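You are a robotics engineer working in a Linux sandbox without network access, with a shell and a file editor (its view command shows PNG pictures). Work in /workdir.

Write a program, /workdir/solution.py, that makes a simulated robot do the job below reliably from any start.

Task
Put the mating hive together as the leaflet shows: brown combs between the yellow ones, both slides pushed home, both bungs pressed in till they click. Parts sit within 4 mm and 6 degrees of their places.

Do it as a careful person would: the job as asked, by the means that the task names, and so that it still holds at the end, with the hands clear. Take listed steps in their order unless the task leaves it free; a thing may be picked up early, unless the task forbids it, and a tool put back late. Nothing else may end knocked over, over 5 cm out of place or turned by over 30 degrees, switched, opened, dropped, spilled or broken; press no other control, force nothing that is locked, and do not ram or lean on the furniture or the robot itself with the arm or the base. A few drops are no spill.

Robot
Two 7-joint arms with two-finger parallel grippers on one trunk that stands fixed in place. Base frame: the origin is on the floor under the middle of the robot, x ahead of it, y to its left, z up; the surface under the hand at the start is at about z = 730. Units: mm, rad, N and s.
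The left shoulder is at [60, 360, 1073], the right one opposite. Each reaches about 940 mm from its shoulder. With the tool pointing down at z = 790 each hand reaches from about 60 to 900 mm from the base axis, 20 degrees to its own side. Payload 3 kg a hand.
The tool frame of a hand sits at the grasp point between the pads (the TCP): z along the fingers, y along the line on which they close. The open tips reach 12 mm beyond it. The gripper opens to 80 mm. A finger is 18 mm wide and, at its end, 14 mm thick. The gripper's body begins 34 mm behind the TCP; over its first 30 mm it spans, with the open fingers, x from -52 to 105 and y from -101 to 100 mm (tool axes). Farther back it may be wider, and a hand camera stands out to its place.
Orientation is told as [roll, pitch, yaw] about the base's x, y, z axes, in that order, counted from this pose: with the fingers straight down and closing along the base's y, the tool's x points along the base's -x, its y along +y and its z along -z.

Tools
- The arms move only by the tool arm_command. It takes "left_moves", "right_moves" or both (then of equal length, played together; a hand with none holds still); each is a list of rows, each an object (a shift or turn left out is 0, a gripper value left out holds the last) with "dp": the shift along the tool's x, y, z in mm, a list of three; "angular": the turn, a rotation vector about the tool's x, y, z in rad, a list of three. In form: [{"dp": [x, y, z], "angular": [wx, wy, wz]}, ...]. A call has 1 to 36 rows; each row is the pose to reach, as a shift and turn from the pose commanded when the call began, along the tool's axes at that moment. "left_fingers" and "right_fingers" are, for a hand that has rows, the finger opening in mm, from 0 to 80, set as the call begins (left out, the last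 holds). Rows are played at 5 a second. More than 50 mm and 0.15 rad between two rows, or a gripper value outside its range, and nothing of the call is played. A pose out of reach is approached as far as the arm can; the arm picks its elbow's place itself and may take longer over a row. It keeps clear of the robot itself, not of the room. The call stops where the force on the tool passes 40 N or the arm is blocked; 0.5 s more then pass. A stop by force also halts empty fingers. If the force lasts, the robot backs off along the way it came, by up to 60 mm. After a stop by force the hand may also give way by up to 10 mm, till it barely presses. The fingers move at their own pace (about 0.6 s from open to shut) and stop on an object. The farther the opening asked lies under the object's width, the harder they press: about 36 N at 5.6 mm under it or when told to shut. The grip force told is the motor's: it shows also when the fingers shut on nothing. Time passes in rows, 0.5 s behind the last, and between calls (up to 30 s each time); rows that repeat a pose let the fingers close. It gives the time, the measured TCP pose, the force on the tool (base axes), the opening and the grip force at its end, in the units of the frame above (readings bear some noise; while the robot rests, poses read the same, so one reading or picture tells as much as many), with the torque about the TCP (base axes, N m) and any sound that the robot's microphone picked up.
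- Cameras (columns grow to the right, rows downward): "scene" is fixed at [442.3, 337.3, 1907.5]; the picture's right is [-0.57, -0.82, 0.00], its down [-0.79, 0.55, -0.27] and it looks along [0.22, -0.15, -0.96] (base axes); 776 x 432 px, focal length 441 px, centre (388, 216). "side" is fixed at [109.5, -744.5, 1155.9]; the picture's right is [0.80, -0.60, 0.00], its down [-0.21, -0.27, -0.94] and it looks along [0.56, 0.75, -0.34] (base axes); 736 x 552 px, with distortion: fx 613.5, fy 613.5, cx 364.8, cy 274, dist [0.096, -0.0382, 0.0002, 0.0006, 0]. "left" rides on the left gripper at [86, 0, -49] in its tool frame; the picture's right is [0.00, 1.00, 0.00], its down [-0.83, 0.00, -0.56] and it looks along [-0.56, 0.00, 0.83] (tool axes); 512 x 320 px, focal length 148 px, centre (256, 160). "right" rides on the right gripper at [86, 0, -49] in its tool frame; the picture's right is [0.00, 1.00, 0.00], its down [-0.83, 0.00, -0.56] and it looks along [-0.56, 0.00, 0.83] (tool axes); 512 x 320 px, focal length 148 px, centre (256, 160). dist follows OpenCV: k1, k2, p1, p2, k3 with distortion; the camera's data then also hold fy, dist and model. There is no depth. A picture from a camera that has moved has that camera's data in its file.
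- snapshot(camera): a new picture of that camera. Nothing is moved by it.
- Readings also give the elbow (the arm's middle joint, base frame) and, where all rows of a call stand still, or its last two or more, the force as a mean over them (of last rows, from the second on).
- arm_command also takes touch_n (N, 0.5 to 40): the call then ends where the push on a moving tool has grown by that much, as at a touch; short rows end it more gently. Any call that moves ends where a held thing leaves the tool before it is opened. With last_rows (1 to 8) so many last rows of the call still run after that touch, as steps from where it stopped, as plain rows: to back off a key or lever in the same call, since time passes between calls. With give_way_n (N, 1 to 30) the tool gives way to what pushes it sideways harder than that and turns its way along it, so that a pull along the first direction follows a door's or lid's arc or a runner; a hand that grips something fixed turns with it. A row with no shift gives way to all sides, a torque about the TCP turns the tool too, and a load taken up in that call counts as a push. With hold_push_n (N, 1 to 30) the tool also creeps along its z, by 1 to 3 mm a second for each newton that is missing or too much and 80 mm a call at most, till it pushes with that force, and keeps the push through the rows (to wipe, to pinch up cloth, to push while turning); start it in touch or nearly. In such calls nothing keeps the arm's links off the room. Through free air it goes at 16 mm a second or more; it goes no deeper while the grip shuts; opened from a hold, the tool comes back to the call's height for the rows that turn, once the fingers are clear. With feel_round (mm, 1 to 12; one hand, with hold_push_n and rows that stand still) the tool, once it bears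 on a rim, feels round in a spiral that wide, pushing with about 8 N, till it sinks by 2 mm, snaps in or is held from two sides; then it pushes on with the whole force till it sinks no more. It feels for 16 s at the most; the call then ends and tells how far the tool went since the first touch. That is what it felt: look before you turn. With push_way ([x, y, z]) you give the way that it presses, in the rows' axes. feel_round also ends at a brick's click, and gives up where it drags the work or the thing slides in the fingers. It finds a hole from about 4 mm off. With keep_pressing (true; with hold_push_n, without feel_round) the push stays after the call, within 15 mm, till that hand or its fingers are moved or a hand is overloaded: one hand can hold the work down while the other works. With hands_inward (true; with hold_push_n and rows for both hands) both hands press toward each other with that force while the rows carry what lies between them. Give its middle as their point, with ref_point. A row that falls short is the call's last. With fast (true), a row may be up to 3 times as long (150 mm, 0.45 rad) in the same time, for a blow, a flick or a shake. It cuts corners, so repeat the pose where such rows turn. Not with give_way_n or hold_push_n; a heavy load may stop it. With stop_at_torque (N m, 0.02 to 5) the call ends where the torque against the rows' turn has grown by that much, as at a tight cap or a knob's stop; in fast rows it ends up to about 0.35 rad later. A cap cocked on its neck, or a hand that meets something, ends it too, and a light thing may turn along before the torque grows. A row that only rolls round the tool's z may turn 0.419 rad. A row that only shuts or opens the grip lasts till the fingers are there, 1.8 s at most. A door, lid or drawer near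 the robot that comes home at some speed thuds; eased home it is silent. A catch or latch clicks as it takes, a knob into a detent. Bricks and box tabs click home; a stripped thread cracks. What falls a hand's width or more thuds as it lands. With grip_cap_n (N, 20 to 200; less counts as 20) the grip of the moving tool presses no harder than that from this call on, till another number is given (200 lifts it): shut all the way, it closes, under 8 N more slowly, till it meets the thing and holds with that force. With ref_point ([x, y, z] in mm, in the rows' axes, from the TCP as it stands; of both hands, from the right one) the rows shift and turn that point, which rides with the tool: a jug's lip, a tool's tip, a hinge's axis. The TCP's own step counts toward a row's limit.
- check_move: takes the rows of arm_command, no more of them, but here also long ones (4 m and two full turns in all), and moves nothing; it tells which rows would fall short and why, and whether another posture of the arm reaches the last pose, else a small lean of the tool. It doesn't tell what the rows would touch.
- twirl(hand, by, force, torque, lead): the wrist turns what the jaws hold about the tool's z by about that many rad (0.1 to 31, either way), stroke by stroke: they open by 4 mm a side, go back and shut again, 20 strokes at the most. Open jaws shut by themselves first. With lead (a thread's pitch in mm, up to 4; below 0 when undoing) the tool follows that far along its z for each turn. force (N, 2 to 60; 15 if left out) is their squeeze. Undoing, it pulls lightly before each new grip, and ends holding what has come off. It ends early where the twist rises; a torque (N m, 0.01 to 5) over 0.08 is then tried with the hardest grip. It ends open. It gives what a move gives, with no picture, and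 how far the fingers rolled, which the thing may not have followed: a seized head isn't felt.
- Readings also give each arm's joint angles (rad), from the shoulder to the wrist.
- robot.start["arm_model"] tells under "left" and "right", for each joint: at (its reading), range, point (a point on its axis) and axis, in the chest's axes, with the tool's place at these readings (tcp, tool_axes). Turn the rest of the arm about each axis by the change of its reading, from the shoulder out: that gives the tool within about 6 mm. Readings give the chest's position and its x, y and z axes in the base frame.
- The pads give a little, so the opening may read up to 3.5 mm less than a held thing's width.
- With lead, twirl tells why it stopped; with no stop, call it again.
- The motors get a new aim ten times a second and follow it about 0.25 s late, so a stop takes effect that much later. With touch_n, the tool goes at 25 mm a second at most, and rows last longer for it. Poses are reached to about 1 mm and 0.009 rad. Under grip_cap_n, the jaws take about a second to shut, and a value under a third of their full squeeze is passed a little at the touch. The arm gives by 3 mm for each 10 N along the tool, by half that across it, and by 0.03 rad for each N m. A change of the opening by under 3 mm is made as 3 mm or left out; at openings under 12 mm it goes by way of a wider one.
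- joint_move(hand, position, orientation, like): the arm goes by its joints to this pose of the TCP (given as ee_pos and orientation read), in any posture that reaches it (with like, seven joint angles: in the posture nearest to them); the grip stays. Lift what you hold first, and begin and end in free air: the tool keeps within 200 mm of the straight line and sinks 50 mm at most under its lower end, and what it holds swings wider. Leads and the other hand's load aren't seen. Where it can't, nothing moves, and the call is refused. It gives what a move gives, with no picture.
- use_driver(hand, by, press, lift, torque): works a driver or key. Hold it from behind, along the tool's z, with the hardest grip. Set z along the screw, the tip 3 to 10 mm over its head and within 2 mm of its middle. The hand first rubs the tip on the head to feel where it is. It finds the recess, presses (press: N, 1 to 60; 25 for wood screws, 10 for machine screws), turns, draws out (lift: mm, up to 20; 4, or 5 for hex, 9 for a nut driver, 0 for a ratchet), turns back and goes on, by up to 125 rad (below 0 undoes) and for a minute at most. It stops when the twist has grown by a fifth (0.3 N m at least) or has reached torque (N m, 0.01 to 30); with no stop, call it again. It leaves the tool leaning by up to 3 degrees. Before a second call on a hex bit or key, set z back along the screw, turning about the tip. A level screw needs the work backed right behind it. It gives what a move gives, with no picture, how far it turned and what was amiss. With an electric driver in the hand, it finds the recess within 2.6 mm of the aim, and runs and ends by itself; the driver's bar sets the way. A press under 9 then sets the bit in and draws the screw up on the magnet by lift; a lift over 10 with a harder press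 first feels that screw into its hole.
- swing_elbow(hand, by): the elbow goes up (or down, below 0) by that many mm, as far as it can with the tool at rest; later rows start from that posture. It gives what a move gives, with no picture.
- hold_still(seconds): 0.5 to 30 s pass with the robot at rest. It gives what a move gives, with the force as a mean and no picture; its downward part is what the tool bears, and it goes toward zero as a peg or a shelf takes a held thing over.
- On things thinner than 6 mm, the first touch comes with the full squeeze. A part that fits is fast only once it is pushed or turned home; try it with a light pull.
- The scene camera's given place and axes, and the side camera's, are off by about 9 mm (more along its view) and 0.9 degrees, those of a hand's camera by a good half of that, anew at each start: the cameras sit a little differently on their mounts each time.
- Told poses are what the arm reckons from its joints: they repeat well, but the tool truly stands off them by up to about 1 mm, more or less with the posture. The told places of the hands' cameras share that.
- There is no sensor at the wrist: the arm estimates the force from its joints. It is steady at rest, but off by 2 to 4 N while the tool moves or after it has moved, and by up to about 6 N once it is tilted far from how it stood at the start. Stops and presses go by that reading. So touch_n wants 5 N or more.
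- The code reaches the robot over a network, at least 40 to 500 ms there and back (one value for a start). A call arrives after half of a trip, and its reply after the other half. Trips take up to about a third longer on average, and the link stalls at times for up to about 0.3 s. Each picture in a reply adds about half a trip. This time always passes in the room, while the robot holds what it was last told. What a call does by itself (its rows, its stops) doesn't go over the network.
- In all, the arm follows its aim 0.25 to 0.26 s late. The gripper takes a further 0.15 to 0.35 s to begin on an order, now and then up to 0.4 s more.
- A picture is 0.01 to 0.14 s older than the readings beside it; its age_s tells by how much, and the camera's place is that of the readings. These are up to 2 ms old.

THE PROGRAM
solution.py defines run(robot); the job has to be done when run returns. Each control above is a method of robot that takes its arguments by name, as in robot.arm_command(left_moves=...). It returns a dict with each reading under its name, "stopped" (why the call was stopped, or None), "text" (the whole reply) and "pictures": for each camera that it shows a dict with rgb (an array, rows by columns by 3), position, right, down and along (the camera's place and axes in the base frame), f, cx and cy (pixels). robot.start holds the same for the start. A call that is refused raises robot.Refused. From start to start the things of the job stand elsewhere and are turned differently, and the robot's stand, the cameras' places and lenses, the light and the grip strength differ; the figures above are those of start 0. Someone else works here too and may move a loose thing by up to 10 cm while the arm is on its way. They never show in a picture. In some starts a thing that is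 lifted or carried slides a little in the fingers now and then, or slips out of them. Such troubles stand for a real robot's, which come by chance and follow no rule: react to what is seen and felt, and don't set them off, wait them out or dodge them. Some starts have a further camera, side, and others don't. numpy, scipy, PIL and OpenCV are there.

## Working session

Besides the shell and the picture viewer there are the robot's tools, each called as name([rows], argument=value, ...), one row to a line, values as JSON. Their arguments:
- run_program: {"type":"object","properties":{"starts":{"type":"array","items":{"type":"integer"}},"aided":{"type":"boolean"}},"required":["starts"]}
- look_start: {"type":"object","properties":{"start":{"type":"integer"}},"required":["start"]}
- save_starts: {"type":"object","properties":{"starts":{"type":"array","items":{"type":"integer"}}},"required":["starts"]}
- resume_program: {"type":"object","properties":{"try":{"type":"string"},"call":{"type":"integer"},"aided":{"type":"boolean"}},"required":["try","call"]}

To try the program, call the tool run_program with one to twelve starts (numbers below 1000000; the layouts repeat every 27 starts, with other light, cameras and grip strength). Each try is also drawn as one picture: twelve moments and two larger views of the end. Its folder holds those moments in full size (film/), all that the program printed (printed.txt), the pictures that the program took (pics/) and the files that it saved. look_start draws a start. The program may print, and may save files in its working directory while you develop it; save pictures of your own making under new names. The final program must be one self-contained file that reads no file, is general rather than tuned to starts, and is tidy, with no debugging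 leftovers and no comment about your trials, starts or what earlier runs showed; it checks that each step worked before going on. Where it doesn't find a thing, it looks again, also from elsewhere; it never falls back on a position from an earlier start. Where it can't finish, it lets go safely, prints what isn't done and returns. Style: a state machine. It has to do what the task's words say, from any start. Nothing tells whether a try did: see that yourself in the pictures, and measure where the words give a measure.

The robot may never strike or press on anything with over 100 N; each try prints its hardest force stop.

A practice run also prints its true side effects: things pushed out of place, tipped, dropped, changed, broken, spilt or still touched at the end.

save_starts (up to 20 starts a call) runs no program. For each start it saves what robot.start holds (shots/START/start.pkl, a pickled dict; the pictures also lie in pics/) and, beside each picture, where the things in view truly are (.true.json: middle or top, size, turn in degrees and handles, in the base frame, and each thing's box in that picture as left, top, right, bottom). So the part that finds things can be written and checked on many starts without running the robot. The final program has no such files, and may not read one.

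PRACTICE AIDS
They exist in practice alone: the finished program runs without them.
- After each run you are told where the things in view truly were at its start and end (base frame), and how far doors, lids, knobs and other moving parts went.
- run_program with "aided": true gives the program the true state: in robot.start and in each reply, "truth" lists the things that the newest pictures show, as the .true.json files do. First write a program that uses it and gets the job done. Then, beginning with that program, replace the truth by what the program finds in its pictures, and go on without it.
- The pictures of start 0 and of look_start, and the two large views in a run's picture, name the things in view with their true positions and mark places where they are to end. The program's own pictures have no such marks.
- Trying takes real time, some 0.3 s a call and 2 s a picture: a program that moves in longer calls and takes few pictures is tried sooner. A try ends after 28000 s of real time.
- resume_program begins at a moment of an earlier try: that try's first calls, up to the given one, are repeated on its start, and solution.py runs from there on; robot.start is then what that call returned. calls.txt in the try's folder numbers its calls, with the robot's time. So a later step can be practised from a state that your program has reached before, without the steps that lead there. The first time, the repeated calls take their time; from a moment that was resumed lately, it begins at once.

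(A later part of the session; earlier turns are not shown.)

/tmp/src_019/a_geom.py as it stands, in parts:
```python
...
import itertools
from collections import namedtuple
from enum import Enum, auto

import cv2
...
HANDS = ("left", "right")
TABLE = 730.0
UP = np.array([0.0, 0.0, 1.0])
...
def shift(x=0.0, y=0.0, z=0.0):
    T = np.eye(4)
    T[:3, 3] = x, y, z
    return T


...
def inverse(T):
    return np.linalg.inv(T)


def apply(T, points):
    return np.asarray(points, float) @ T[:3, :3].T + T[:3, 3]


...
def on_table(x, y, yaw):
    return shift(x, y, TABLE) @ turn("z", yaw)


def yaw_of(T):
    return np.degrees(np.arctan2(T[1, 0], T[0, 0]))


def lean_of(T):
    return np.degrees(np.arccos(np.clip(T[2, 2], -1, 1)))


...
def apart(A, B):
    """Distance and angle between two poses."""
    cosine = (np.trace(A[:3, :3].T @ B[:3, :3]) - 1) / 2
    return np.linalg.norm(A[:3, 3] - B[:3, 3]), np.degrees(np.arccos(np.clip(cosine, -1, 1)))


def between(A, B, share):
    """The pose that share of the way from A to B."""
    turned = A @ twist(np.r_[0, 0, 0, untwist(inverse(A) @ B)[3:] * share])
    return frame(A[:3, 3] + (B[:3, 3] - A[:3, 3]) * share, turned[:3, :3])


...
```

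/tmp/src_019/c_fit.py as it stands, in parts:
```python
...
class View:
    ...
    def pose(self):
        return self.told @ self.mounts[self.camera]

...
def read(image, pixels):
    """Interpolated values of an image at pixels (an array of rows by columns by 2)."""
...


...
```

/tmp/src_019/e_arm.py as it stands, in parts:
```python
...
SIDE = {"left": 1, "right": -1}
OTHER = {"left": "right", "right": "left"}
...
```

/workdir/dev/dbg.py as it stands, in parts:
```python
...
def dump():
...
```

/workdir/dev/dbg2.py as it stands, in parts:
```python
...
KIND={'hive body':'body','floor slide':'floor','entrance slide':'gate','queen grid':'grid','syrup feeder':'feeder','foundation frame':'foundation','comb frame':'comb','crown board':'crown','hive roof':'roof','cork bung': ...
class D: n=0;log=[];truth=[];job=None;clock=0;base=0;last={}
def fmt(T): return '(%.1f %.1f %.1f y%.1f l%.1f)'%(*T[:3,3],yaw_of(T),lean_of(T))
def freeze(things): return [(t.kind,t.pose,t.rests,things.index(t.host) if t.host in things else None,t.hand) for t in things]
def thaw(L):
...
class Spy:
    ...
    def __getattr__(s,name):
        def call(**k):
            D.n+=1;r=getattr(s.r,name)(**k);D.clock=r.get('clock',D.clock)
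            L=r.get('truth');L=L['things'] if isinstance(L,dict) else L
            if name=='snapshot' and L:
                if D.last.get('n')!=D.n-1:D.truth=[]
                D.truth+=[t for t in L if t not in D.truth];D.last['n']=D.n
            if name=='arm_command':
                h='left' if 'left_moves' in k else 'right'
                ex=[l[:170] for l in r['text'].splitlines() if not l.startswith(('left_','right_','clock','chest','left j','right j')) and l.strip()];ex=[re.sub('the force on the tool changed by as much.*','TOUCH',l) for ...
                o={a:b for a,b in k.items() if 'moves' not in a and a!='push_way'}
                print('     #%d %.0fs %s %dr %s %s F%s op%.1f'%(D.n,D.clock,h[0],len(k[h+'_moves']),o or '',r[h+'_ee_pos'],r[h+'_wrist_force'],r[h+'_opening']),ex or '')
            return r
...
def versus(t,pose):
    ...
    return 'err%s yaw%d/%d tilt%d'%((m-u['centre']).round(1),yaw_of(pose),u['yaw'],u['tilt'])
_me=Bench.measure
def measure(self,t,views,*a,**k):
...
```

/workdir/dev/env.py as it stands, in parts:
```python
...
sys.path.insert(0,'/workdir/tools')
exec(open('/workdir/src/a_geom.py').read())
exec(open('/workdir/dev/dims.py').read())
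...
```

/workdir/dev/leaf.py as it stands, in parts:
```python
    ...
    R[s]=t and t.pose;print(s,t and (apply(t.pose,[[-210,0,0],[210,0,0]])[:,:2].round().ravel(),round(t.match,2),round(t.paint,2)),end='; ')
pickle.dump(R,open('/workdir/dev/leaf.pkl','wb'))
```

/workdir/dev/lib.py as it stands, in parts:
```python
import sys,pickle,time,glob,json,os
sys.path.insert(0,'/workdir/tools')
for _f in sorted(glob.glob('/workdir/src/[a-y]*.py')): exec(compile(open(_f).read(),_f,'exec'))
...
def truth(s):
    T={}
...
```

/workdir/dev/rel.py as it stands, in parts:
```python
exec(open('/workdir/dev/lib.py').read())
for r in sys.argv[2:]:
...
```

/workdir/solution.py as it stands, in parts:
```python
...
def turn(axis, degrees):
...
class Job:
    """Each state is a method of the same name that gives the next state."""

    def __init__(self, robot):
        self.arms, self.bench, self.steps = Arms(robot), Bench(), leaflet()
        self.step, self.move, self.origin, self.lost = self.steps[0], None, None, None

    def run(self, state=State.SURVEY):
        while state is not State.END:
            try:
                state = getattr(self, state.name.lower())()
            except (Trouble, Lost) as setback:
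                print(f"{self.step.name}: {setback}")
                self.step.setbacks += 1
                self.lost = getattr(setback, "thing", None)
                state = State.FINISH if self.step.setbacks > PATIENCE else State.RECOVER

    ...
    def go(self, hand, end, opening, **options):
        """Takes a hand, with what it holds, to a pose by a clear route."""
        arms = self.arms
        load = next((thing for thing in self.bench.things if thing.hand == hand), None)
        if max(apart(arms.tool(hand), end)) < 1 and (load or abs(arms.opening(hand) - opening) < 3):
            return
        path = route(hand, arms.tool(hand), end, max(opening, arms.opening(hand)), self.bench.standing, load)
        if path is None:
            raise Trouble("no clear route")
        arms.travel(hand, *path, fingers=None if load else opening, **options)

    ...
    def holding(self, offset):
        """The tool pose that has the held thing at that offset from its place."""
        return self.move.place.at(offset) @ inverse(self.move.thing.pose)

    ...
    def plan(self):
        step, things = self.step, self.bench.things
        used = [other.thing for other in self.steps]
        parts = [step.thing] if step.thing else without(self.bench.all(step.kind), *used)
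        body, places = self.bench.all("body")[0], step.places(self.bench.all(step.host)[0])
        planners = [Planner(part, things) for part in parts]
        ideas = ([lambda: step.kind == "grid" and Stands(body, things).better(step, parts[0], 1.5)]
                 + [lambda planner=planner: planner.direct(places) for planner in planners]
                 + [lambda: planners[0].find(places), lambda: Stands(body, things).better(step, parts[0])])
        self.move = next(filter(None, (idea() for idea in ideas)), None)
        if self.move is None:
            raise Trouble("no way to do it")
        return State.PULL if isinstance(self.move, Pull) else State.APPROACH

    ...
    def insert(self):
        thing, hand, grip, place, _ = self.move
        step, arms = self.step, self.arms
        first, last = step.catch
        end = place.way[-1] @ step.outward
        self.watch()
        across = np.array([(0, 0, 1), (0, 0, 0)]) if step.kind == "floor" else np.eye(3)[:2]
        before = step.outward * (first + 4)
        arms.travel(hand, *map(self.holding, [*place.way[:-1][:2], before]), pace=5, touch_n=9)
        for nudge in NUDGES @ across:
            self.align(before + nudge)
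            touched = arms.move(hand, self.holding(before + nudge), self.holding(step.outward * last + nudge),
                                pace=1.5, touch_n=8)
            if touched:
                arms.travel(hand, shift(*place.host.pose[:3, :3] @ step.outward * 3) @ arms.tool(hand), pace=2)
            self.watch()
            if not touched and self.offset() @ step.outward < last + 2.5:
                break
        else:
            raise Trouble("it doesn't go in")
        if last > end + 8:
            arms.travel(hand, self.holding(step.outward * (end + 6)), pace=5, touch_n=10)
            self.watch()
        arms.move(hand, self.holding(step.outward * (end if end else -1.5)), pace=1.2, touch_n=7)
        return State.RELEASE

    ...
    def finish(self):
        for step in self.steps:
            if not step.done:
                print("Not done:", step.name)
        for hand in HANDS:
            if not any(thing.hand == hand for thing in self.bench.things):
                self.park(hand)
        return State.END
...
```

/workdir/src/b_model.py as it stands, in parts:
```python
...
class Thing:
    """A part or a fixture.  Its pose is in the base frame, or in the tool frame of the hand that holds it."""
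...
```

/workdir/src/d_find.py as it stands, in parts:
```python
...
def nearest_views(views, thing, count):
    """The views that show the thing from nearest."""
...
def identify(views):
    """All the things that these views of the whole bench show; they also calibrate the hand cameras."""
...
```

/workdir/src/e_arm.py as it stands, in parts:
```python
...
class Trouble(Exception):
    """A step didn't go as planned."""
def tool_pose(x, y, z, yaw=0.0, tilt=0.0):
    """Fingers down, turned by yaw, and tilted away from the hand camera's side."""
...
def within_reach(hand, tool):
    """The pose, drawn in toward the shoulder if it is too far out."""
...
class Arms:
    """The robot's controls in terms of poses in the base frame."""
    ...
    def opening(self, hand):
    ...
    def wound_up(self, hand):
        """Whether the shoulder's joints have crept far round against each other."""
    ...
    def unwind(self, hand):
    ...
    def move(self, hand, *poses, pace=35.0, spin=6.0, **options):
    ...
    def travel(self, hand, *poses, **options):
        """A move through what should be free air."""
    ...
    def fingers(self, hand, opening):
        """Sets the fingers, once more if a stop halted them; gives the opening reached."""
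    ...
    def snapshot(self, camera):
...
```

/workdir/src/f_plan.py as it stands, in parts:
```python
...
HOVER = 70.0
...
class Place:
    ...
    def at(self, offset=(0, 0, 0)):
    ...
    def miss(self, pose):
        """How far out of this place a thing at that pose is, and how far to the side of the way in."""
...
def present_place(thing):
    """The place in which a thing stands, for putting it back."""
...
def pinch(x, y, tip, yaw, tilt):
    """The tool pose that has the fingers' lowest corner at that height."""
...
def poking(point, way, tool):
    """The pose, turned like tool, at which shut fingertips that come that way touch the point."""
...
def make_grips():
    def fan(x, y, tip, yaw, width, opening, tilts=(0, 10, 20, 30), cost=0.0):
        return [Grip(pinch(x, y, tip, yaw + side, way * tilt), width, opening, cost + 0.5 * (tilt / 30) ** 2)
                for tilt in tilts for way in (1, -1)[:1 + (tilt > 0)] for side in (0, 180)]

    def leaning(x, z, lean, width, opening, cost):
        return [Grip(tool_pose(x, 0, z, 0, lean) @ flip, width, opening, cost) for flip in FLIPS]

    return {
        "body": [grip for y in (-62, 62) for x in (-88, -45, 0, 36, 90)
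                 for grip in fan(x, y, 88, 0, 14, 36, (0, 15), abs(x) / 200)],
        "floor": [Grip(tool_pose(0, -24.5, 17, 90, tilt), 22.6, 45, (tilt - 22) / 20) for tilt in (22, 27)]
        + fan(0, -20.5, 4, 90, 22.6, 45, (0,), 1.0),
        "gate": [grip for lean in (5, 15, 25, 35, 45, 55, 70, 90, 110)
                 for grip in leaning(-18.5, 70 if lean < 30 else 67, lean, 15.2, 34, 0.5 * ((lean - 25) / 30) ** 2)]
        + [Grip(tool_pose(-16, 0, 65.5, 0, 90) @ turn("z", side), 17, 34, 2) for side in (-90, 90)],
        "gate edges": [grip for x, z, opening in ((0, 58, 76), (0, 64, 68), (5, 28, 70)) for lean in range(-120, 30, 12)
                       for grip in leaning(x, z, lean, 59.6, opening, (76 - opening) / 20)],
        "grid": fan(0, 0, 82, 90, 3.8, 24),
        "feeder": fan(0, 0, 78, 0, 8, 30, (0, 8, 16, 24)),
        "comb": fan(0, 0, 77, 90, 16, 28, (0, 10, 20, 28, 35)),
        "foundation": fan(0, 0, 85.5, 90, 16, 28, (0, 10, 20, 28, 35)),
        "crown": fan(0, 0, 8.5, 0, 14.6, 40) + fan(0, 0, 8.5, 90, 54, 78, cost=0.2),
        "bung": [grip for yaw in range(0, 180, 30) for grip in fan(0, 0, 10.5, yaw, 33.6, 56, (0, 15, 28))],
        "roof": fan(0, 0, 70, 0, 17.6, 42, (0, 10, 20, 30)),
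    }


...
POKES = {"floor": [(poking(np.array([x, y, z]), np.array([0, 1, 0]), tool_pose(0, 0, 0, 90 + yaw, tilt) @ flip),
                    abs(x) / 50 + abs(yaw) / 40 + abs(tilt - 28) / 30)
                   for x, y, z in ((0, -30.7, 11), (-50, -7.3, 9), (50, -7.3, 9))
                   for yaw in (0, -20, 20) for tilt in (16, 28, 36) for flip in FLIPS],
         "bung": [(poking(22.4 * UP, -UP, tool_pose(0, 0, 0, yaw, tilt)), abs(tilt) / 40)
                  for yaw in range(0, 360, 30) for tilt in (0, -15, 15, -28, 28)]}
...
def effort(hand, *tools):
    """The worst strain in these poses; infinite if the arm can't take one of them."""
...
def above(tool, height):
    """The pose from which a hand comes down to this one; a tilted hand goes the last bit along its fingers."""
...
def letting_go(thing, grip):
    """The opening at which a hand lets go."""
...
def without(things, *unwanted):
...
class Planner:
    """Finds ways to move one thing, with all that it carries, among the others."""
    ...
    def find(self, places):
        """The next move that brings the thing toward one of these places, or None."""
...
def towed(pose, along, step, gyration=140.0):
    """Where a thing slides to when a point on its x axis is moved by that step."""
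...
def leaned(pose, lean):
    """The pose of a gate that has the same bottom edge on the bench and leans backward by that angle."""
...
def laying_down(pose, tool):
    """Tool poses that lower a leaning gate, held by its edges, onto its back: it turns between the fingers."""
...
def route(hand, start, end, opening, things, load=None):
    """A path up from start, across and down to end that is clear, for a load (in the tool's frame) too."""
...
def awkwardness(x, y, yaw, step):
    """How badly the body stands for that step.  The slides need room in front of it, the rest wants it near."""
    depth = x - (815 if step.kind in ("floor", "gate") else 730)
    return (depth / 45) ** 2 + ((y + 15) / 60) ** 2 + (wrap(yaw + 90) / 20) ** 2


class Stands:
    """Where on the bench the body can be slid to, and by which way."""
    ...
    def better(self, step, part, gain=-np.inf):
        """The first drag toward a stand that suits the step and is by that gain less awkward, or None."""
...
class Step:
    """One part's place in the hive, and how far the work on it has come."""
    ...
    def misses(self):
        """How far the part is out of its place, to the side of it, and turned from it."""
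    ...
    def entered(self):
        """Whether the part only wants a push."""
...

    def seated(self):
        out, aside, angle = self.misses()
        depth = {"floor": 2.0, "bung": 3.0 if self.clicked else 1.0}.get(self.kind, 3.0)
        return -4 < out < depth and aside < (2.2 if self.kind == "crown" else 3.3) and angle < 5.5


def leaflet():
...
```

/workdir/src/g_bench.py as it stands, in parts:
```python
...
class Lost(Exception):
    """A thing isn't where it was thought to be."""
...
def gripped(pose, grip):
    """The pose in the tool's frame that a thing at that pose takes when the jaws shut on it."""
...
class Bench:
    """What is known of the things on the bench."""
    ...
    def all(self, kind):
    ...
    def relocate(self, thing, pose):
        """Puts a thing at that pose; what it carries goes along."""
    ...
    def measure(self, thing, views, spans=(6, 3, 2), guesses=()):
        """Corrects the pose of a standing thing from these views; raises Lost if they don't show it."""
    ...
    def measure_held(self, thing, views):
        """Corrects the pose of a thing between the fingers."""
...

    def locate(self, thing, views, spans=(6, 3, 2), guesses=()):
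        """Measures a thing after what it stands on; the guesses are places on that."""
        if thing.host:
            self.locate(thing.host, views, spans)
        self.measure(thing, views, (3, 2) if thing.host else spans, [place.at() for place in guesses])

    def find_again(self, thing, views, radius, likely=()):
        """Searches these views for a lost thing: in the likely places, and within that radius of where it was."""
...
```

```bash
cd /workdir && cat > src/h_job.py <<'EOF'


# ---------------------------------------------------------- the state machine

# Poses of the left hand (x, y, z, yaw, tilt), mirrored for the right one: two rounds of the bench, and out of the way.
TOURS = ([(600, 300, 1080, 0, -15), (690, 170, 1060, -35, -5), (790, 300, 1050, 0, 3), (700, 400, 1050, -90, -15),
          (690, 500, 1060, 30, -8)],
         [(640, 110, 1040, 0, -12), (770, 130, 1050, -40, 12), (700, 280, 1040, 40, -10), (780, 430, 1050, 10, 5),
          (620, 450, 1040, -30, -18)])
PARKING = (490, 400, 1060, -50, 15)
PATIENCE = 8
NUDGES = np.array([(0, 0), (0, 0), (1, 0), (-1, 0), (0, 1), (0, -1), (1.5, 1.5), (-1.5, 1.5), (-1.5, -1.5), (1.5, -1.5)])
PLAY = {"floor": 2.0, "feeder": 1.5, "roof": 1.6}


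def vantage(hand, x, y, z, yaw, tilt):
    return tool_pose(x, y * SIDE[hand], z, yaw * SIDE[hand], tilt)


class State(Enum):
    SURVEY = auto()
    CHOOSE = auto()
    PLAN = auto()
    APPROACH = auto()
    GRIP = auto()
    DRAG = auto()
    PULL = auto()
    CARRY = auto()
    INSERT = auto()
    RELEASE = auto()
    PUSH = auto()
    CHECK = auto()
    REVIEW = auto()
    RECOVER = auto()
    SEARCH = auto()
    FINISH = auto()
    END = auto()


class Job:
    """Each state is a method of the same name that gives the next state."""

    def __init__(self, robot):
        self.arms, self.bench, self.steps = Arms(robot), Bench(), leaflet()
        self.step, self.move, self.origin, self.lost, self.likely = self.steps[0], None, None, None, []
        self.reviews, self.tours = ["crown", "roof", None], 0

    def run(self, state=State.SURVEY):
        while state is not State.END:
            try:
                state = getattr(self, state.name.lower())()
            except (Trouble, Lost, self.arms.robot.Refused) as setback:
                print(f"{self.step.name}: {setback}")
                self.step.setbacks += 1
                self.lost = getattr(setback, "thing", None)
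                hopeless = self.step.setbacks > PATIENCE + 3 * bool(self.bench.held)
                state = State.END if state is State.FINISH else State.FINISH if hopeless else State.RECOVER

    # Helpers

    def go(self, hand, end, opening, **options):
        """Takes a hand, with what it holds, to a pose by a clear route."""
        arms = self.arms
        load = next((thing for thing in self.bench.things if thing.hand == hand), None)
        if max(apart(arms.tool(hand), end)) < 1.5 and (load or abs(arms.opening(hand) - opening) < 3):
            return
        path = route(hand, arms.tool(hand), end, max(opening, arms.opening(hand)), self.bench.standing, load)
        if path is None:
            raise Trouble("no clear route")
        arms.travel(hand, *path, fingers=None if load else opening, **options)

    def park(self, hand):
        self.go(hand, vantage(hand, *PARKING), 80)
        if self.arms.wound_up(hand):
            self.arms.unwind(hand)

    def reach(self, hand, end, opening):
        """Takes an empty hand to its next work, with the other one out of the way."""
        self.park(OTHER[hand])
        if self.arms.wound_up(hand):
            self.park(hand)
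        self.go(hand, end, opening)

    def rise(self, hand, height=HOVER):
        tool = self.arms.tool(hand)
        self.arms.travel(hand, above(tool, 2), above(tool, 25), within_reach(hand, above(tool, height)), pace=15)

    def look(self):
        return [self.arms.snapshot(hand) for hand in HANDS]

    def tour(self):
        """Views of the whole bench from the free hands, from other places than the last time."""
        views, held = [], self.bench.held
        hands = without(HANDS, held and held.hand)
        for hand in hands:
            self.park(hand)
        if held:
            self.withdraw()
            self.go(held.hand, shift(z=40) @ vantage(held.hand, *PARKING), 0, pace=25, spin=5)
        for hand in hands:
            for spot in TOURS[self.tours % 2]:
                self.go(hand, vantage(hand, *spot), 80)
                views.append(self.arms.snapshot(hand))
            self.park(hand)
        self.tours += 1
        return views

    def holding(self, offset):
        """The tool pose that has the held thing at that offset from its place."""
        return self.move.place.at(offset) @ inverse(self.move.thing.pose)

    def watch(self):
        """Measures the thing in hand and its host in the same pictures; gives how far out of its place it is."""
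        thing, hand, _, place, _ = self.move
        views = self.look()
        self.bench.measure_held(thing, views)
        if place.host:
            self.bench.measure(place.host, views, (5, 3, 2))
        return place.miss(self.arms.tool(hand) @ thing.pose)[0]

    def align(self, offset):
        for _ in range(3):
            self.arms.travel(self.move.hand, self.holding(offset), pace=5, touch_n=9)
            self.watch()
            if max(apart(self.arms.aims[self.move.hand], self.holding(offset))) < 0.8:
                break

    def thread(self, first, last, aside):
        """Takes the thing in hand past a catch, trying a little to each side if it snags."""
        thing, hand, _, place, _ = self.move
        level = thing.kind == "floor"  # Its thin edge is stroked down over the slot till it finds it.
        across, stroke = (np.array([UP, 0 * UP]), 2.5 * UP) if level else (np.eye(3)[:2], 0 * UP)
        marks = ((first + 4, 1), (0.8 * first + 0.2 * last, 1), (0.2 * first + 0.8 * last, -1), (last, 0))
        for nudge in NUDGES[:4 if level else None] @ across * PLAY.get(thing.kind, 1.0):
            offsets = [place.outward * out + stroke * share + aside + nudge for out, share in marks]
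            self.align(offsets[0])
            touched = self.arms.move(hand, *map(self.holding, offsets), pace=1.5, touch_n=8)
            if touched:
                self.check_grip()
                self.arms.travel(hand, shift(*place.host.pose[:3, :3] @ place.outward * 3) @ self.arms.tool(hand), pace=2)
            if self.watch() < last + 2.5 and not touched:
                return
        raise Trouble("it doesn't go in")

    def check_grip(self):
        if self.arms.opening(self.move.hand) < self.move.grip.width / 2:
            raise Trouble("the fingers are empty")

    def withdraw(self):
        """Eases the thing in hand out of where it is."""
        thing, hand = self.move[:2]
        tool, way = self.arms.tool(hand), 22 * UP
        if thing.kind == "floor":
            slot = self.steps[0].places(self.bench.all("body")[0])[0]
            out, aside = slot.miss(tool @ thing.pose)
            if -5 < out < 134 and np.linalg.norm(aside) < 7:
                way = slot.host.pose[:3, :3] @ slot.outward * (136 - out)
        self.arms.travel(hand, shift(*way) @ tool, pace=5)

    def let_go(self, thing, opening, host=None):
        hand = thing.hand
        thing.pose, thing.hand, thing.host = self.arms.tool(hand) @ thing.pose, None, host
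        self.arms.fingers(hand, opening)

    def next_step(self):
        return next((step for step in self.steps if not step.done), None)

    # States

    def survey(self):
        wanted, views = Counter(step.kind for step in self.steps) + Counter(["body"]), []
        for _ in range(3):
            views += self.tour()
            self.bench.things = identify(views[-20:])
            missing = wanted - Counter(thing.kind for thing in self.bench.things)
            if not missing:
                return State.CHOOSE
        print("Not found:", ", ".join(missing))
        return State.FINISH

    def choose(self):
        step = self.next_step()
        if self.reviews and self.reviews[0] == (step and step.kind):
            return State.REVIEW
        self.step = step or self.step
        return State.PLAN if step else State.FINISH

    def plan(self):
        step, things = self.step, self.bench.things
        if step.setbacks > PATIENCE:
            return State.FINISH
        parts = [step.thing] if step.thing else without(self.bench.all(step.kind), *(other.thing for other in self.steps))
        body, places = self.bench.all("body")[0], step.places(self.bench.all(step.host)[0])
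        planners = [Planner(part, things) for part in parts]
        ideas = [lambda: step.entered() and step.pushes < 3 and planners[0].push(step.place()),
                 lambda: step.kind in ("gate", "grid") and Stands(body, things).better(step, parts[0], 1.5),
                 *(partial(planner.direct, places) for planner in planners),
                 lambda: step.entered() and planners[0].push(step.place()),
                 lambda: planners[0].find(places),
                 lambda: Stands(body, things).better(step, parts[0])]
        self.move = next(filter(None, (idea() for idea in ideas)), None)
        if self.move is None:
            raise Trouble("no way to do it")
        if self.move.thing is not body and step is not self.next_step():
            return State.CHOOSE
        return {Transfer: State.APPROACH, Pull: State.PULL, Push: State.PUSH}[type(self.move)]

    def approach(self):
        thing, hand, grip, _, _ = self.move
        planned = thing.pose
        self.reach(hand, above(planned @ grip.pose, HOVER), grip.opening)
        self.bench.locate(thing, self.look())
        return State.PLAN if max(apart(planned, thing.pose)) > 5 else State.GRIP

    def grip(self):
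        thing, hand, grip, place, track = self.move
        arms = self.arms
        arms.travel(hand, above(thing.pose @ grip.pose, 28), pace=15)
        self.bench.locate(thing, [arms.snapshot(hand)], (4, 2))
        tool = thing.pose @ grip.pose
        if (arms.move(hand, above(tool, 28), above(tool, 2), tool, pace=3, touch_n=9)
                or abs(arms.fingers(hand, 0) - grip.width) > 4):
            thing.failed_grips.append((hand, grip))
            raise Trouble("the fingers didn't get hold of the part")
        if track:
            return State.DRAG
        self.origin = place if thing.host and thing.host.kind in ("body", "crown") else present_place(thing)
        thing.pose = gripped(inverse(arms.tool(hand)) @ thing.pose, grip)
        thing.hand, thing.host, thing.rests = hand, None, False
        return State.CARRY

    def drag(self):
        thing, hand, grip, _, track = self.move
        floor = self.steps[0]
        floor.done, floor.pushes = False, 0  # Nothing holds the floor slide, so it can creep out.
        try:
            self.arms.travel(hand, *(pose @ grip.pose for pose in track), pace=4 if floor.thing else 10, spin=2)
        finally:
            reached = self.arms.tool(hand) @ inverse(grip.pose)
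            self.bench.relocate(thing, on_table(*reached[:2, 3], yaw_of(reached)))
        self.arms.fingers(hand, grip.opening)
        self.rise(hand)
        self.bench.measure(thing, self.look(), (10, 6, 3, 2))
        return State.PLAN

    def pull(self):
        thing, hand, press, way = self.move
        planned = thing.pose
        self.reach(hand, above(press, HOVER), 0)
        self.bench.measure(thing, self.look())
        if max(apart(planned, thing.pose)) > 5:
            return State.PLAN
        press = thing.pose @ inverse(planned) @ press
        self.arms.travel(hand, press, pace=12)
        if not self.arms.move(hand, shift(z=-12) @ press, pace=1.2, touch_n=7):
            raise Lost(thing)
        start = self.arms.tool(hand)
        self.arms.move(hand, shift(*way) @ start, pace=6, hold_push_n=12, push_way=(start[:3, :3].T @ -UP).tolist())
        along = apply(inverse(thing.pose), press[:3, 3])[0]
        before = thing.pose
        for _ in range(8):
            thing.pose = towed(thing.pose, along, (self.arms.tool(hand) - start)[:3, 3] / 8)
        self.rise(hand)
        self.bench.measure(thing, self.look(), (12, 6, 3, 2), [between(before, thing.pose, share) for share in (0, 0.5)])
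        return State.PLAN

    def carry(self):
        thing, hand, grip, place, _ = self.move
        self.withdraw()
        self.go(hand, self.holding(place.way[0]), grip.width, pace=25, spin=5)
        return State.INSERT

    def insert(self):
        thing, hand, grip, place, _ = self.move
        arms, end = self.arms, place.way[-1] @ place.outward
        out = self.watch()
        if place.catches:
            before = place.outward * (place.catches[0][0] + 4)
            arms.travel(hand, *map(self.holding, [*place.way[:-1][:2], before]), pace=5, touch_n=9)
        for first, out in place.catches:
            # The roof has to pass the crown board, which may lie a little off the body, before it meets the body.
            crown = thing.kind == "roof" and first > 15 and next(step for step in self.steps if step.kind == "crown")
            self.thread(first, out, crown.place().miss(crown.thing.pose)[1] if crown else 0)
        if out > end + 9:
            arms.travel(hand, self.holding(place.outward * (end + 6)), pace=5, touch_n=10)
            self.watch()
        firm = thing.kind == "gate" and bool(place.host)
        arms.move(hand, self.holding(place.outward * (end or (-8 if firm else -1.5))), pace=1.2, touch_n=16 if firm else 7)
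        self.check_grip()
        if place.leaning:
            arms.travel(hand, *laying_down(place.pose, arms.tool(hand)), pace=4, spin=3)
        return State.RELEASE

    def release(self):
        thing, hand, grip, place, _ = self.move
        self.let_go(thing, letting_go(thing, grip), place.host)
        if not place.host:
            thing.pose = leaned(place.pose, 90) if place.leaning else place.pose
            thing.rests = place.leaning or place is not self.origin or lean_of(place.pose) < 1
        elif place.host.kind == self.step.host:
            self.step.thing, self.step.pushes = thing, 0
        self.rise(hand, 45)
        return State.PLAN if self.step.entered() else State.CHECK

    def push(self):
        thing, hand, poke = self.move
        step, arms, place = self.step, self.arms, self.step.place()

        def tool(out):
            return place.host.pose @ shift(*place.outward * out) @ poke

        self.reach(hand, above(tool(max(step.misses()[0], 0) + 9), 45), 0)
        self.bench.locate(thing, self.look(), place=place)
        if step.seated():
            step.done = True
            return State.CHOOSE
        if not step.entered():
            raise Trouble("it isn't in its way in")
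        start, clicks = tool(max(step.misses()[0], 0) + 9), arms.clicks
        step.pushes += 1
        arms.travel(hand, above(start, 45), above(start, 2), start, pace=5, touch_n=9)
        if thing.kind == "floor":
            arms.move(hand, tool(-3), pace=2, touch_n=12)
        else:
            for depth, pace in ((5, 2), (10, 2), (15, 2), (20, 2), (30, 1 + step.pushes * 2)):
                if arms.move(hand, tool(-depth), pace=pace) or arms.clicks > clicks:
                    break
            step.clicked |= arms.clicks > clicks
        arms.travel(hand, tool(9), above(tool(9), 45), pace=8, fingers=None)
        thing.pose = place.host.pose @ place.pose
        return State.CHECK

    def check(self):
        thing, step = self.move.thing, self.step
        if not (thing.host and thing.host.kind == step.host):
            self.bench.locate(thing, self.look(), (8, 5, 3, 2))
            return State.PLAN
        self.bench.locate(thing, self.look(), place=step.place())
        if not step.seated():
            raise Trouble("it isn't home")
        step.done = True
        return State.CHOOSE

    def review(self):
        """Looks over all that is done before it is covered, and at the end."""
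        body = self.bench.all("body")[0]
        covered = {"crown": (), "roof": ("grid", "feeder", "comb", "foundation"),
                   None: ("grid", "feeder", "comb", "foundation", "crown", "bung")}[self.reviews.pop(0)]
        x, y, _ = apply(body.pose, [0, -25 - 20 * len(covered) / 4, 0])
        hand = "left" if y > 20 else "right"
        self.reach(hand, within_reach(hand, tool_pose(x, y, TABLE + 235, yaw_of(body.pose) + 90, 5)), 80)
        views = self.look()
        self.bench.measure(body, views)
        for step in self.steps:
            if step.done and step.kind not in covered:
                self.bench.measure(step.thing, views, (3, 2), [step.place().at(step.place().outward * 6)])
                step.done = step.seated(0.7)
        return State.CHOOSE

    def recover(self):
        arms, held = self.arms, self.bench.held
        self.likely = []
        if held and arms.fingers(held.hand, 0) < self.move.grip.width / 2:
            self.let_go(held, 30)
            self.lost, self.likely = held, [self.origin, self.move.place]
        elif held and not self.lost and (self.step.setbacks % 2 == 0 or self.step.setbacks > PATIENCE):
            held.failed_grips.append((held.hand, self.move.grip))
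            self.move = self.move._replace(place=self.origin)
        for hand in without(HANDS, self.bench.held and self.bench.held.hand):
            if arms.tool(hand)[2, 3] < TABLE + 230:
                if isinstance(self.move, Transfer) and 2 < arms.opening(hand) < self.move.grip.opening - 3:
                    arms.fingers(hand, min(arms.opening(hand) + 8, self.move.grip.opening))
                self.rise(hand)
        if self.bench.held:
            return State.SEARCH if self.lost else State.CARRY
        return State.SEARCH if self.lost or self.step.setbacks % 2 == 0 else State.CHOOSE

    def search(self):
        """Looks for a lost thing from here; failing that, looks at everything again from all round."""
        lost, bench = self.lost, self.bench
        if not (lost and bench.find_again(lost, self.look(), 170, self.likely) and lost.weakest > 0.5):
            views = self.tour()
            for thing in [thing for thing in bench.standing if not thing.host and thing is not lost]:
                try:
                    bench.measure(thing, nearest_views(views, thing, 5))
                except Lost:
                    bench.find_again(thing, views, 170)
            if lost and not bench.find_again(lost, views, 400, self.likely):
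                raise Lost(lost)
        for step in self.steps:
            step.done = step.done and step.seated(0.7)
        return State.CARRY if bench.held else State.CHOOSE

    def finish(self):
        for step in self.steps:
            if not step.done:
                print("Not done:", step.name)
        held = self.bench.held
        if held:
            hand, tool = held.hand, self.arms.tool(held.hand)
            lowest = apply(tool @ held.pose, held.shape.corners)[:, 2].min()
            self.arms.move(hand, shift(z=TABLE - lowest) @ tool, pace=4, touch_n=7)
            self.let_go(held, self.move.grip.opening)
            self.rise(hand)
        for hand in HANDS:
            self.park(hand)
        return State.END
EOF
python - <<'EOF'
def edit(p,*pairs):
    p='/workdir/'+p;s=open(p).read()
    for a,b in zip(pairs[::2],pairs[1::2]):
        assert a in s,a
        s=s.replace(a,b)
    open(p,'w').write(s)
edit('src/a_geom.py','from collections import namedtuple\nfrom enum import Enum, auto\n','from collections import Counter, namedtuple\nfrom enum import Enum, auto\nfrom functools import partial\n')
edit('src/f_plan.py','''    def seated(self):
        out, aside, angle = self.misses()
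        depth = {"floor": 2.0, "bung": 3.0 if self.clicked else 1.0}.get(self.kind, 3.0)
        return -4 < out < depth and aside < (2.2 if self.kind == "crown" else 3.3) and angle < 5.5
''','''    def seated(self, slack=0.0):
        """Whether the part is in its place; a bung must have clicked, or be right down after the hardest pushes."""
        out, aside, angle = self.misses()
        if self.kind == "bung":
            return (self.clicked or self.pushes > 2 and out < 1.2) and max(abs(out), aside) < 5
        return (-4 < out - slack < (1.8 if self.kind == "floor" else 3.0) and angle < 5.5
                and aside - slack < (2.2 if self.kind == "crown" else 3.3))
''','''    depth = x - (815 if step.kind in ("floor", "gate") else 730)''','''    depth = x - (815 if step.kind == "floor" and not step.thing else 730)''',
'''The slides need room in front of it''','''The floor slide needs room in front of it''')
edit('src/g_bench.py','''    def locate(self, thing, views, spans=(6, 3, 2), guesses=()):
        """Measures a thing after what it stands on; the guesses are places on that."""
        if thing.host:
            self.locate(thing.host, views, spans)
        self.measure(thing, views, (3, 2) if thing.host else spans, [place.at() for place in guesses])
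''','''    def locate(self, thing, views, spans=(6, 3, 2), place=None):
        """Measures a thing after what it stands on, trying it also all along the last of its way into that place."""
        if thing.host:
            self.locate(thing.host, views, spans)
        guesses = [place.at(place.outward * out) for out in (0, 5, 10, 15)] if place else []
        self.measure(thing, views, (3, 2) if thing.host else spans, guesses)
''')
EOF
cat > dev/ed.py <<'EOF'
def edit(p,*pairs):
    p='/workdir/'+p;s=open(p).read()
    for a,b in zip(pairs[::2],pairs[1::2]):
        assert s.count(a)==1,(s.count(a),a)
        s=s.replace(a,b)
    open(p,'w').write(s)
EOF
cat > dev/t_plan.py <<'EOF'
exec(open('/workdir/dev/lib.py').read())
def tilt(T): return round(np.degrees(np.arccos(min(-T[2,2],1)))*np.sign(-T[2,0]+1e-9))
def world(s):
    th=truth(s);K={t.kind:t for t in th}
    for t in th:
        if t.kind in('comb','foundation'):t.host=K['rack']
        elif t.kind=='grid' or (t.kind=='gate' and lean_of(t.pose)<6):t.host=K['block']
        elif t.kind!='gate':t.pose[2,3]=TABLE
        elif lean_of(t.pose)>60:t.pose[2,3]+=TABLE-apply(t.pose,t.shape.corners)[:,2].min()
    if os.path.exists('/workdir/dev/leaf.pkl'):
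        L=pickle.load(open('/workdir/dev/leaf.pkl','rb'))[s];th.append(Thing('leaflet',L if 890<L[0,3]<1010 and s!=23 else on_table(950,400,-90)))
    return th,K
def simulate(s,noise=0):
    th,K=world(s);out=[];t0=time.time();B=K['body'];slow=0
    J=Job.__new__(Job);J.bench=Bench();J.bench.things=th;J.steps=leaflet();put=J.bench.relocate;J.step=J.steps[0];state=State.CHOOSE
    for k in range(70):
        if state is State.CHOOSE:J.step=J.next_step()
        st=J.step
        if st is None:break
        t1=time.time()
        try:state=J.plan()
        except Trouble:
            out.append('FAIL-'+st.kind);break
        slow=max(slow,time.time()-t1)
        if state is State.CHOOSE:continue
        tr=J.move;t=tr.thing;state=State.PLAN
        if isinstance(tr,Push):
            T=t.host.pose@tr.poke;ef=effort(tr.hand,T)
            (t.kind=='floor' or ef>.5) and out.append('P%s%d%s'%(tr.hand[0],tilt(T),'' if ef<.5 else '~%.1f'%ef));t.pose=st.place().at();st.done=True;state=State.CHOOSE
        elif isinstance(tr,Pull):
            al=apply(inverse(t.pose),tr.press[:3,3])[0];[setattr(t,'pose',towed(t.pose,al,tr.way/8)) for _ in range(8)];out.append('pull%d@%d(%d,%d)'%(tilt(tr.press),al,*tr.way[:2]))
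        elif tr.track:
            out.append('B[%s]%s(%d,%d,%d)'%(st.kind[:2],tr.hand[0],*tr.place.pose[:2,3],yaw_of(tr.place.pose)));put(B,tr.place.pose);J.steps[0].done=False
        elif tr.place.leaning:out.append('flip%s'%tr.hand[0]);t.pose=leaned(tr.place.pose,90);t.host=None
        elif not tr.place.host:out.append('relay[%s]%s(%d,%d)'%(t.kind[:2],tr.hand[0],*tr.place.pose[:2,3]));t.pose=tr.place.pose;t.host=None
        else:
            a=t.pose@tr.grip.pose;b=tr.place.at(tr.place.way[0])@tr.grip.pose;e=tr.place.at(tr.place.way[-1])@tr.grip.pose
            r=route(tr.hand,a,b,tr.grip.width,without(th,t),Thing(t.kind,inverse(tr.grip.pose)));ef=effort(tr.hand,a,b,e)
            (st.kind in('gate','roof') or ef>.5 or not r) and out.append('%s%s%d%s%s'%(st.kind[:2],tr.hand[0].upper(),tilt(e),'' if ef<.5 else '~%.1f'%ef,'' if r else 'NOROUTE'))
            put(t,tr.place.at(tr.place.way[-1] if t.kind=='floor' else 0*UP));t.host=tr.place.host;st.thing=t;st.done=t.kind not in POKES;state=State.CHOOSE
    print(s,' '.join(out),'%ds/%d'%(time.time()-t0,slow),flush=True)
if len(sys.argv)>1:
    for s in eval(sys.argv[1]):simulate(s)
EOF
time dev/tp
```

```text
Still running in the background as job /tmp/bash_jobs.1000/34eb666799eb (pid 4837).
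```

```bash
cd /workdir && python - <<'EOF'
s=open('dev/dbg2.py').read()
i=s.index('_me=Bench.measure')
s=s[:i]+'''def spy_measure(name):
    f=getattr(Bench,name)
    def measure(self,t,views,*a,**k):
        b=t.pose
        try: return f(self,t,views,*a,**k)
        finally:
            d=apply(t.pose,t.shape.middle)-apply(b,t.shape.middle)
            print('   see v%s %s%s m%.2f w%.2f n%d d%s %.1fdeg %s'%([v.n for v in views][-2:],t.kind,'(held)'*bool(t.hand),t.match,t.weakest,t.seen,d.round(1),apart(b,t.pose)[1],versus(t,views[0].place(t))))
    setattr(Bench,name,measure)
spy_measure('measure');spy_measure('measure_held')
def wrap_state(st):
    f=getattr(Job,st.name.lower())
    def g(self):
        print('%s [%s] #%d %.0fs cpu%.0f'%(st.name,self.step.name,D.n,D.clock,time.process_time()))
        if st is State.PLAN or st is State.CHOOSE:
            th=self.bench.things;os.makedirs('state',exist_ok=True)
            pickle.dump(dict(things=freeze(th),steps=[(th.index(s.thing) if s.thing in th else None,s.done) for s in self.steps],clicked=[s.clicked for s in self.steps],reviews=list(self.reviews),mounts=dict(self.arms.mounts)),open('state/%d.pkl'%D.n,'wb'))
            if st is State.PLAN and CFG.get('stop')==self.step.name and self.next_step() is self.step:return State.END
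        if st is State.RECOVER:
            self.arms.snapshot('scene');D.truth=D.truth[:];print('   TRUE',[(KIND.get(u['name']),u['centre'],u['yaw'],u['tilt']) for u in D.truth if KIND.get(u['name'],'') in(self.step.kind,self.lost and self.lost.kind)])
        r=f(self)
        if st is State.PLAN and isinstance(self.move,Transfer):
            m=self.move;print('   plan',m.thing.kind,m.hand,fmt(m.thing.pose),'->',fmt(m.place.at()),'grip',m.grip.pose[:3,3].round(),'tilt %.0f'%(180-lean_of(m.place.at()@m.grip.pose)))
        if st is State.SEARCH and self.lost:print('   found',self.lost.kind,fmt(self.lost.pose),'m%.2f w%.2f'%(self.lost.match,self.lost.weakest),versus(self.lost,self.lost.pose))
        if st is State.SURVEY:
            for t in self.bench.things:print('   ',t.kind,fmt(t.pose),'m%.2f w%.2f p%.2f'%(t.match,t.weakest,t.paint),versus(t,t.pose))
        return r
    setattr(Job,st.name.lower(),g)
for _s in State:
    if _s is not State.END:wrap_state(_s)
_sd=Step.seated
def seated(self,*a):
    r=_sd(self,*a);print('   miss %s out %.1f aside %.1f deg %.1f'%(self.kind,*self.misses()),r);return r
Step.seated=seated
def run(robot):
    sys.stdout=open('log.txt','w',buffering=1);np.set_printoptions(suppress=True,linewidth=200)
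    job=D.job=Job(Spy(robot));state=State.SURVEY
    if CFG.get('resume') and robot.start['clock']>1:
        d,n=CFG['resume'];D.n=n;S=pickle.load(open('/workdir/%s/state/%d.pkl'%(d,n),'rb'))
        th=job.bench.things=thaw(S['things']);job.arms.mounts.update(S['mounts']);state=State.CHOOSE
        for s,(i,done),c in zip(job.steps,S['steps'],S.get('clicked',[True]*13)):s.thing=None if i is None else th[i];s.done=done;s.clicked=c and s.thing is not None
        job.reviews=S.get('reviews',job.reviews)
    try: job.run(state)
    except Exception: print(traceback.format_exc())
'''
s=s.replace('''r[h+'_opening']),ex or '')''','''r[h+'_opening']),ex or '','q%.1f,%.1f'%tuple(r[h+'_joint angles'][0:3:2]) if abs(r[h+'_joint angles'][2])>1 else '')
            elif name!='snapshot':print('     #%d NOTE'%D.n,name,r[k['hand']+'_joint angles'],r['stopped'])''')
s=s.replace("if not l.startswith(('left_',","if not l.startswith(('stops so far','left_',")
open('dev/dbg2.py','w').write(s)
EOF
cat /tmp/a /tmp/b | sort -n
```

```text
0 flR22~1.0 Pl28 B[ga]l(780,0,-80) Pl16 gaL15 roR-30~0.6 12s/7
1 B[fl]l(834,19,-115) B[fl]l(810,20,-95) flR22~0.7 Pr28 gaL25 B[gr]l(770,10,-80) Pl28~0.6 roR-30 16s/7
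2 B[fl]l(870,-10,180) B[fl]r(830,-10,-95) relay[fl]l(601,0) flR22~1.1 Pr28 B[ga]r(750,0,-95) Pr16 gaL5 pull30@0(-60,0) roR10 46s/18
3 B[fl]l(891,44,180) B[fl]l(899,18,-140) B[fl]r(830,-10,-90) flL22~0.9 Pl16 B[ga]r(790,-20,-100) Pr28 relay[ga]l(590,-38) flipl B[ga]l(740,-30,-90) Pl16 gaL35 pull20@0(-19,0) roR-30 100s/56
4 flR22~0.7 Pr28 B[ga]l(750,50,-95) Pr28 gaL5 crL-10~0.6 roR10~0.7 12s/7
5 B[fl]r(860,-100,-65) B[fl]r(820,-80,-90) Pl28 B[ga]r(770,-80,-100) Pl16 gaL25~1.0 B[cr]r(750,-90,-100) Pl16 crL-10~0.6 roR-30 13s/3
6 flR22~0.9 Pr28 B[ga]r(770,0,-80) Pl28 gaL15 roR-30 10s/5
7 B[fl]l(890,30,180) B[fl]l(810,20,-100) flR22~0.5 Pr28 B[ga]l(790,40,-85) Pr16 gaL15 B[gr]l(760,0,-75) Pl16 pull30@0(-66,-45) roR10~0.5 29s/15
8 relay[fl]l(601,0) flR22~1.1 Pr28 B[ga]r(770,-20,-95) Pr16 gaL25~0.6 roR-30 12s/6
9 Pl28 B[ga]r(710,-70,-85) Pl16 gaR-5~0.7 pull20@0(-79,7) roR0 8s/2
10 B[fl]l(860,26,-120) B[fl]r(820,30,-100) flR22~0.6 Pr28 B[ga]l(810,40,-75) Pl16 gaL15 B[gr]l(780,10,-80) Pl16 roR-30~0.8 70s/35
11 B[fl]l(840,30,-105) flR22~0.5 Pr28 B[ga]l(810,20,-85) Pl28~0.5 relay[ga]l(608,32) B[ga]l(760,10,-95) Pr16 gaL35 roR-30~1.3 52s/32
12 flL22~0.6 Pl28 B[ga]r(840,-80,-85) Pl28 relay[ga]r(590,-38) B[ga]r(750,-100,-100) Pl16 flipl B[ga]r(740,-70,-95) Pl16 gaL35 roR-20 116s/52
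13 Pr28 B[ga]l(810,30,-80) Pl16 gaL15 B[gr]l(730,70,-90) Pr16 pull20@0(-66,-45) roR10 40s/18
14 Pr28 B[ga]l(780,50,-80) Pl16 relay[ga]l(590,-38) B[ga]l(770,0,-100) Pr16 flipl gaL35 FAIL-roof 142s/60
15 flL22~0.9 Pl16 B[ga]r(830,-70,-90) Pl28 flipr gaL55~1.1 B[gr]r(750,-60,-85) Pl28 roR0 149s/70
16 flR22~1.3 Pr16 B[ga]l(740,10,-105) Pr16 gaL5 pull20@0(-59,0) roR10 9s/3
17 B[fl]l(890,10,175) B[fl]l(889,10,-135) B[fl]r(820,0,-90) flL22~1.3 Pl16 B[ga]r(780,40,-95) Pl28~0.8 relay[ga]r(590,-38) flipl gaL35 B[gr]l(750,-30,-95) Pr16 pull10@-69(-39,-2) roR-30 45s/16
18 flR22~1.1 Pr16 relay[ga]l(608,32) B[ga]l(750,-10,-90) Pl16 gaL35 pull38@0(-79,0) roR10 27s/19
19 flL22~1.0 Pl16 B[ga]r(760,30,-100) Pr28 gaL5 pull10@-70(-79,-8) roR10 14s/9
20 flL22~2.0 Pl28 B[ga]l(700,10,-70) Pl16 gaR-5~0.7 B[gr]l(730,-10,-90) Pl16 pull30@-69(-79,6) roR-30~0.6 32s/21
21 flR22~0.8 Pl28 B[ga]l(830,20,-85) Pl28 gaL-70~0.7 B[gr]l(730,-30,-90) Pl16 pull30@0(-29,-52) roR-30 52s/17
22 flR22~1.3 Pl28 B[ga]l(790,20,-100) Pr28 relay[ga]r(590,-38) flipl B[ga]l(740,-30,-90) Pl16 gaL35 pull20@0(-19,0) roR-30~0.5 55s/26
23 flR22~0.7 Pr28 B[ga]l(820,40,-80) Pl28 relay[ga]l(571,-32) gaL45 B[gr]l(730,70,-90) Pr16 pull38@-69(-99,0) roR-30 72s/30
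24 flR22~0.8 Pr28 B[ga]l(740,20,-90) Pr16 gaL15 roR-30~0.7 9s/4
25 flR22~1.1 Pl28 B[ga]l(730,20,-90) Pr16 gaL5 pull30@0(-79,2) roR10 10s/4
26 B[fl]r(850,-20,-90) flL22~0.7 Pl16 B[ga]r(830,-30,-75) Pl16 gaL15 B[gr]r(780,-30,-105) Pl28~0.6 pull20@70(-104,-58) roR10 42s/15
```

```bash
cd /workdir && python - <<'EOF'
exec(open('dev/ed.py').read())
edit('src/f_plan.py','''815 if step.kind == "floor" and not step.thing else 730''','''815 if step.kind in ("floor", "gate") else 730''','The floor slide needs room in front of it','The slides need room in front of it')
edit('src/h_job.py','step.kind in ("gate", "grid") and Stands','step.kind == "grid" and Stands')
EOF
cat > dev/p2.py <<'EOF'
def true_rel(J):
    J.arms.snapshot('scene');T={KIND.get(u['name']):u for u in D.truth};b=T['body']
    return apply(inverse(shift(*b['centre'])@turn('z',b['yaw'])@shift(18,0,-62.5)),T['floor']['centre']).round(1),b['centre'],b['yaw']
def experiment(J):
    a=J.arms;B=J.bench.all('body')[0];h='left';P0=B.pose.copy()
    # gate pushed with 30 N
    g=J.bench.all('gate')[0];top=apply(g.pose,[-3,0,74]);T=a.tool(h);a.fingers(h,0)
    a.travel(h,poking(top+30*UP,-UP,T),poking(top+8*UP,-UP,T),pace=8)
    for d in(6,12):
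        a.move(h,poking(top-d*UP,-UP,T),pace=1.5);a.snapshot('scene');print('GATE',[u['centre'] for u in D.truth if KIND.get(u['name'])=='gate'])
    a.travel(h,poking(top+60*UP,-UP,T),pace=10)
    P1=shift(-85,-10)@P0
    for y,pace,lift in((-62,4,0),(-62,10,2.5),(62,10,0),(-62,2,0)):
        G=pinch(-45 if y>0 else 0,y,88,0,0)
        G=min((pinch(-45,y,88,s,t) for s in(0,180) for t in(0,15,-15)),key=lambda G:effort(h,P0@G,P1@G))
        J.reach(h,above(B.pose@G,70),36);J.bench.locate(B,J.look());a.travel(h,above(B.pose@G,2),B.pose@G,pace=8,touch_n=9);a.fingers(h,0)
        print('DRAG',y,pace,lift,'before',true_rel(J))
        S=B.pose.copy()
        for P in(P1,P0):
            L=shift(z=lift)
            a.travel(h,L@a.tool(h) if P is P1 else L@P1@G,L@P@G,pace=pace,spin=2);print('DRAG   ->',true_rel(J))
        a.travel(h,P0@G,pace=2);a.fingers(h,36);J.rise(h);B0=P0;J.bench.relocate(B,P0)
        J.steps[0].done=False;J.step=J.steps[0];J.steps[0].pushes=0;st=J.plan();st=J.push()
        if st is State.CHECK:J.check()
_run=Job.run
Job.run=lambda self,state:experiment(self)
EOF
./mk2 "dict(resume=('runs/019_start0',80))"; cat dev/p2.py >> solution.py
```

```text
(no output)
```

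resume_program(try="019_start0", call=80, aided=true)

```text
start 0: the program ran to its end; ended at 238 s after 24 calls; force stops 0; side effects: none; picture: runs/021_start0/film.png
truly, at the start (base frame, mm): hive body middle [847.0, 42.0, 792.0], turned -81.0 degrees; floor slide middle [630.0, 35.0, 740.0], turned -88.0 degrees; entrance slide middle [623.0, -138.0, 772.0], turned -76.0 degrees; queen grid middle [639.0, -200.0, 788.0], turned -76.0 degrees; syrup feeder middle [630.0, -287.0, 779.0], turned -91.0 degrees; foundation frame middle [607.0, 262.0, 794.0], turned -87.0 degrees; comb frame middle [601.0, 382.0, 794.0], turned -87.0 degrees; comb frame middle [605.0, 302.0, 794.0], turned -87.0 degrees; comb frame middle [609.0, 222.0, 794.0], turned -87.0 degrees; foundation frame middle [603.0, 342.0, 794.0], turned -87.0 degrees; crown board middle [795.0, 406.0, 743.0], turned -99.0 degrees; hive roof middle [893.0, -335.0, 775.0], turned -13.0 degrees; cork bung middle [594.0, -383.0, 741.0], turned -19.0 degrees; cork bung middle [652.0, -360.0, 741.0], turned -16.0 degrees; slotted block middle [632.0, -174.0, 743.0], turned -76.0 degrees; frame rack middle [605.0, 302.0, 783.0], turned -87.0 degrees
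truly, at the end (base frame, mm): hive body middle [852.0, 28.0, 792.0], turned -81.0 degrees; floor slide middle [826.0, 6.0, 748.0], turned -80.0 degrees; entrance slide middle [831.0, 159.0, 785.0], turned -81.0 degrees; queen grid middle [639.0, -197.0, 788.0], turned -75.0 degrees; syrup feeder middle [630.0, -287.0, 779.0], turned -91.0 degrees; foundation frame middle [607.0, 262.0, 794.0], turned -87.0 degrees; comb frame middle [601.0, 382.0, 794.0], turned -87.0 degrees; comb frame middle [605.0, 302.0, 794.0], turned -87.0 degrees; comb frame middle [609.0, 222.0, 794.0], turned -87.0 degrees; foundation frame middle [603.0, 342.0, 794.0], turned -87.0 degrees; crown board middle [795.0, 406.0, 743.0], turned -99.0 degrees; hive roof middle [893.0, -335.0, 775.0], turned -13.0 degrees; cork bung middle [594.0, -383.0, 741.0], turned -19.0 degrees; cork bung middle [652.0, -360.0, 741.0], turned -16.0 degrees; slotted block middle [633.0, -174.0, 743.0], turned -75.0 degrees; frame rack middle [605.0, 302.0, 783.0], turned -87.0 degrees
```

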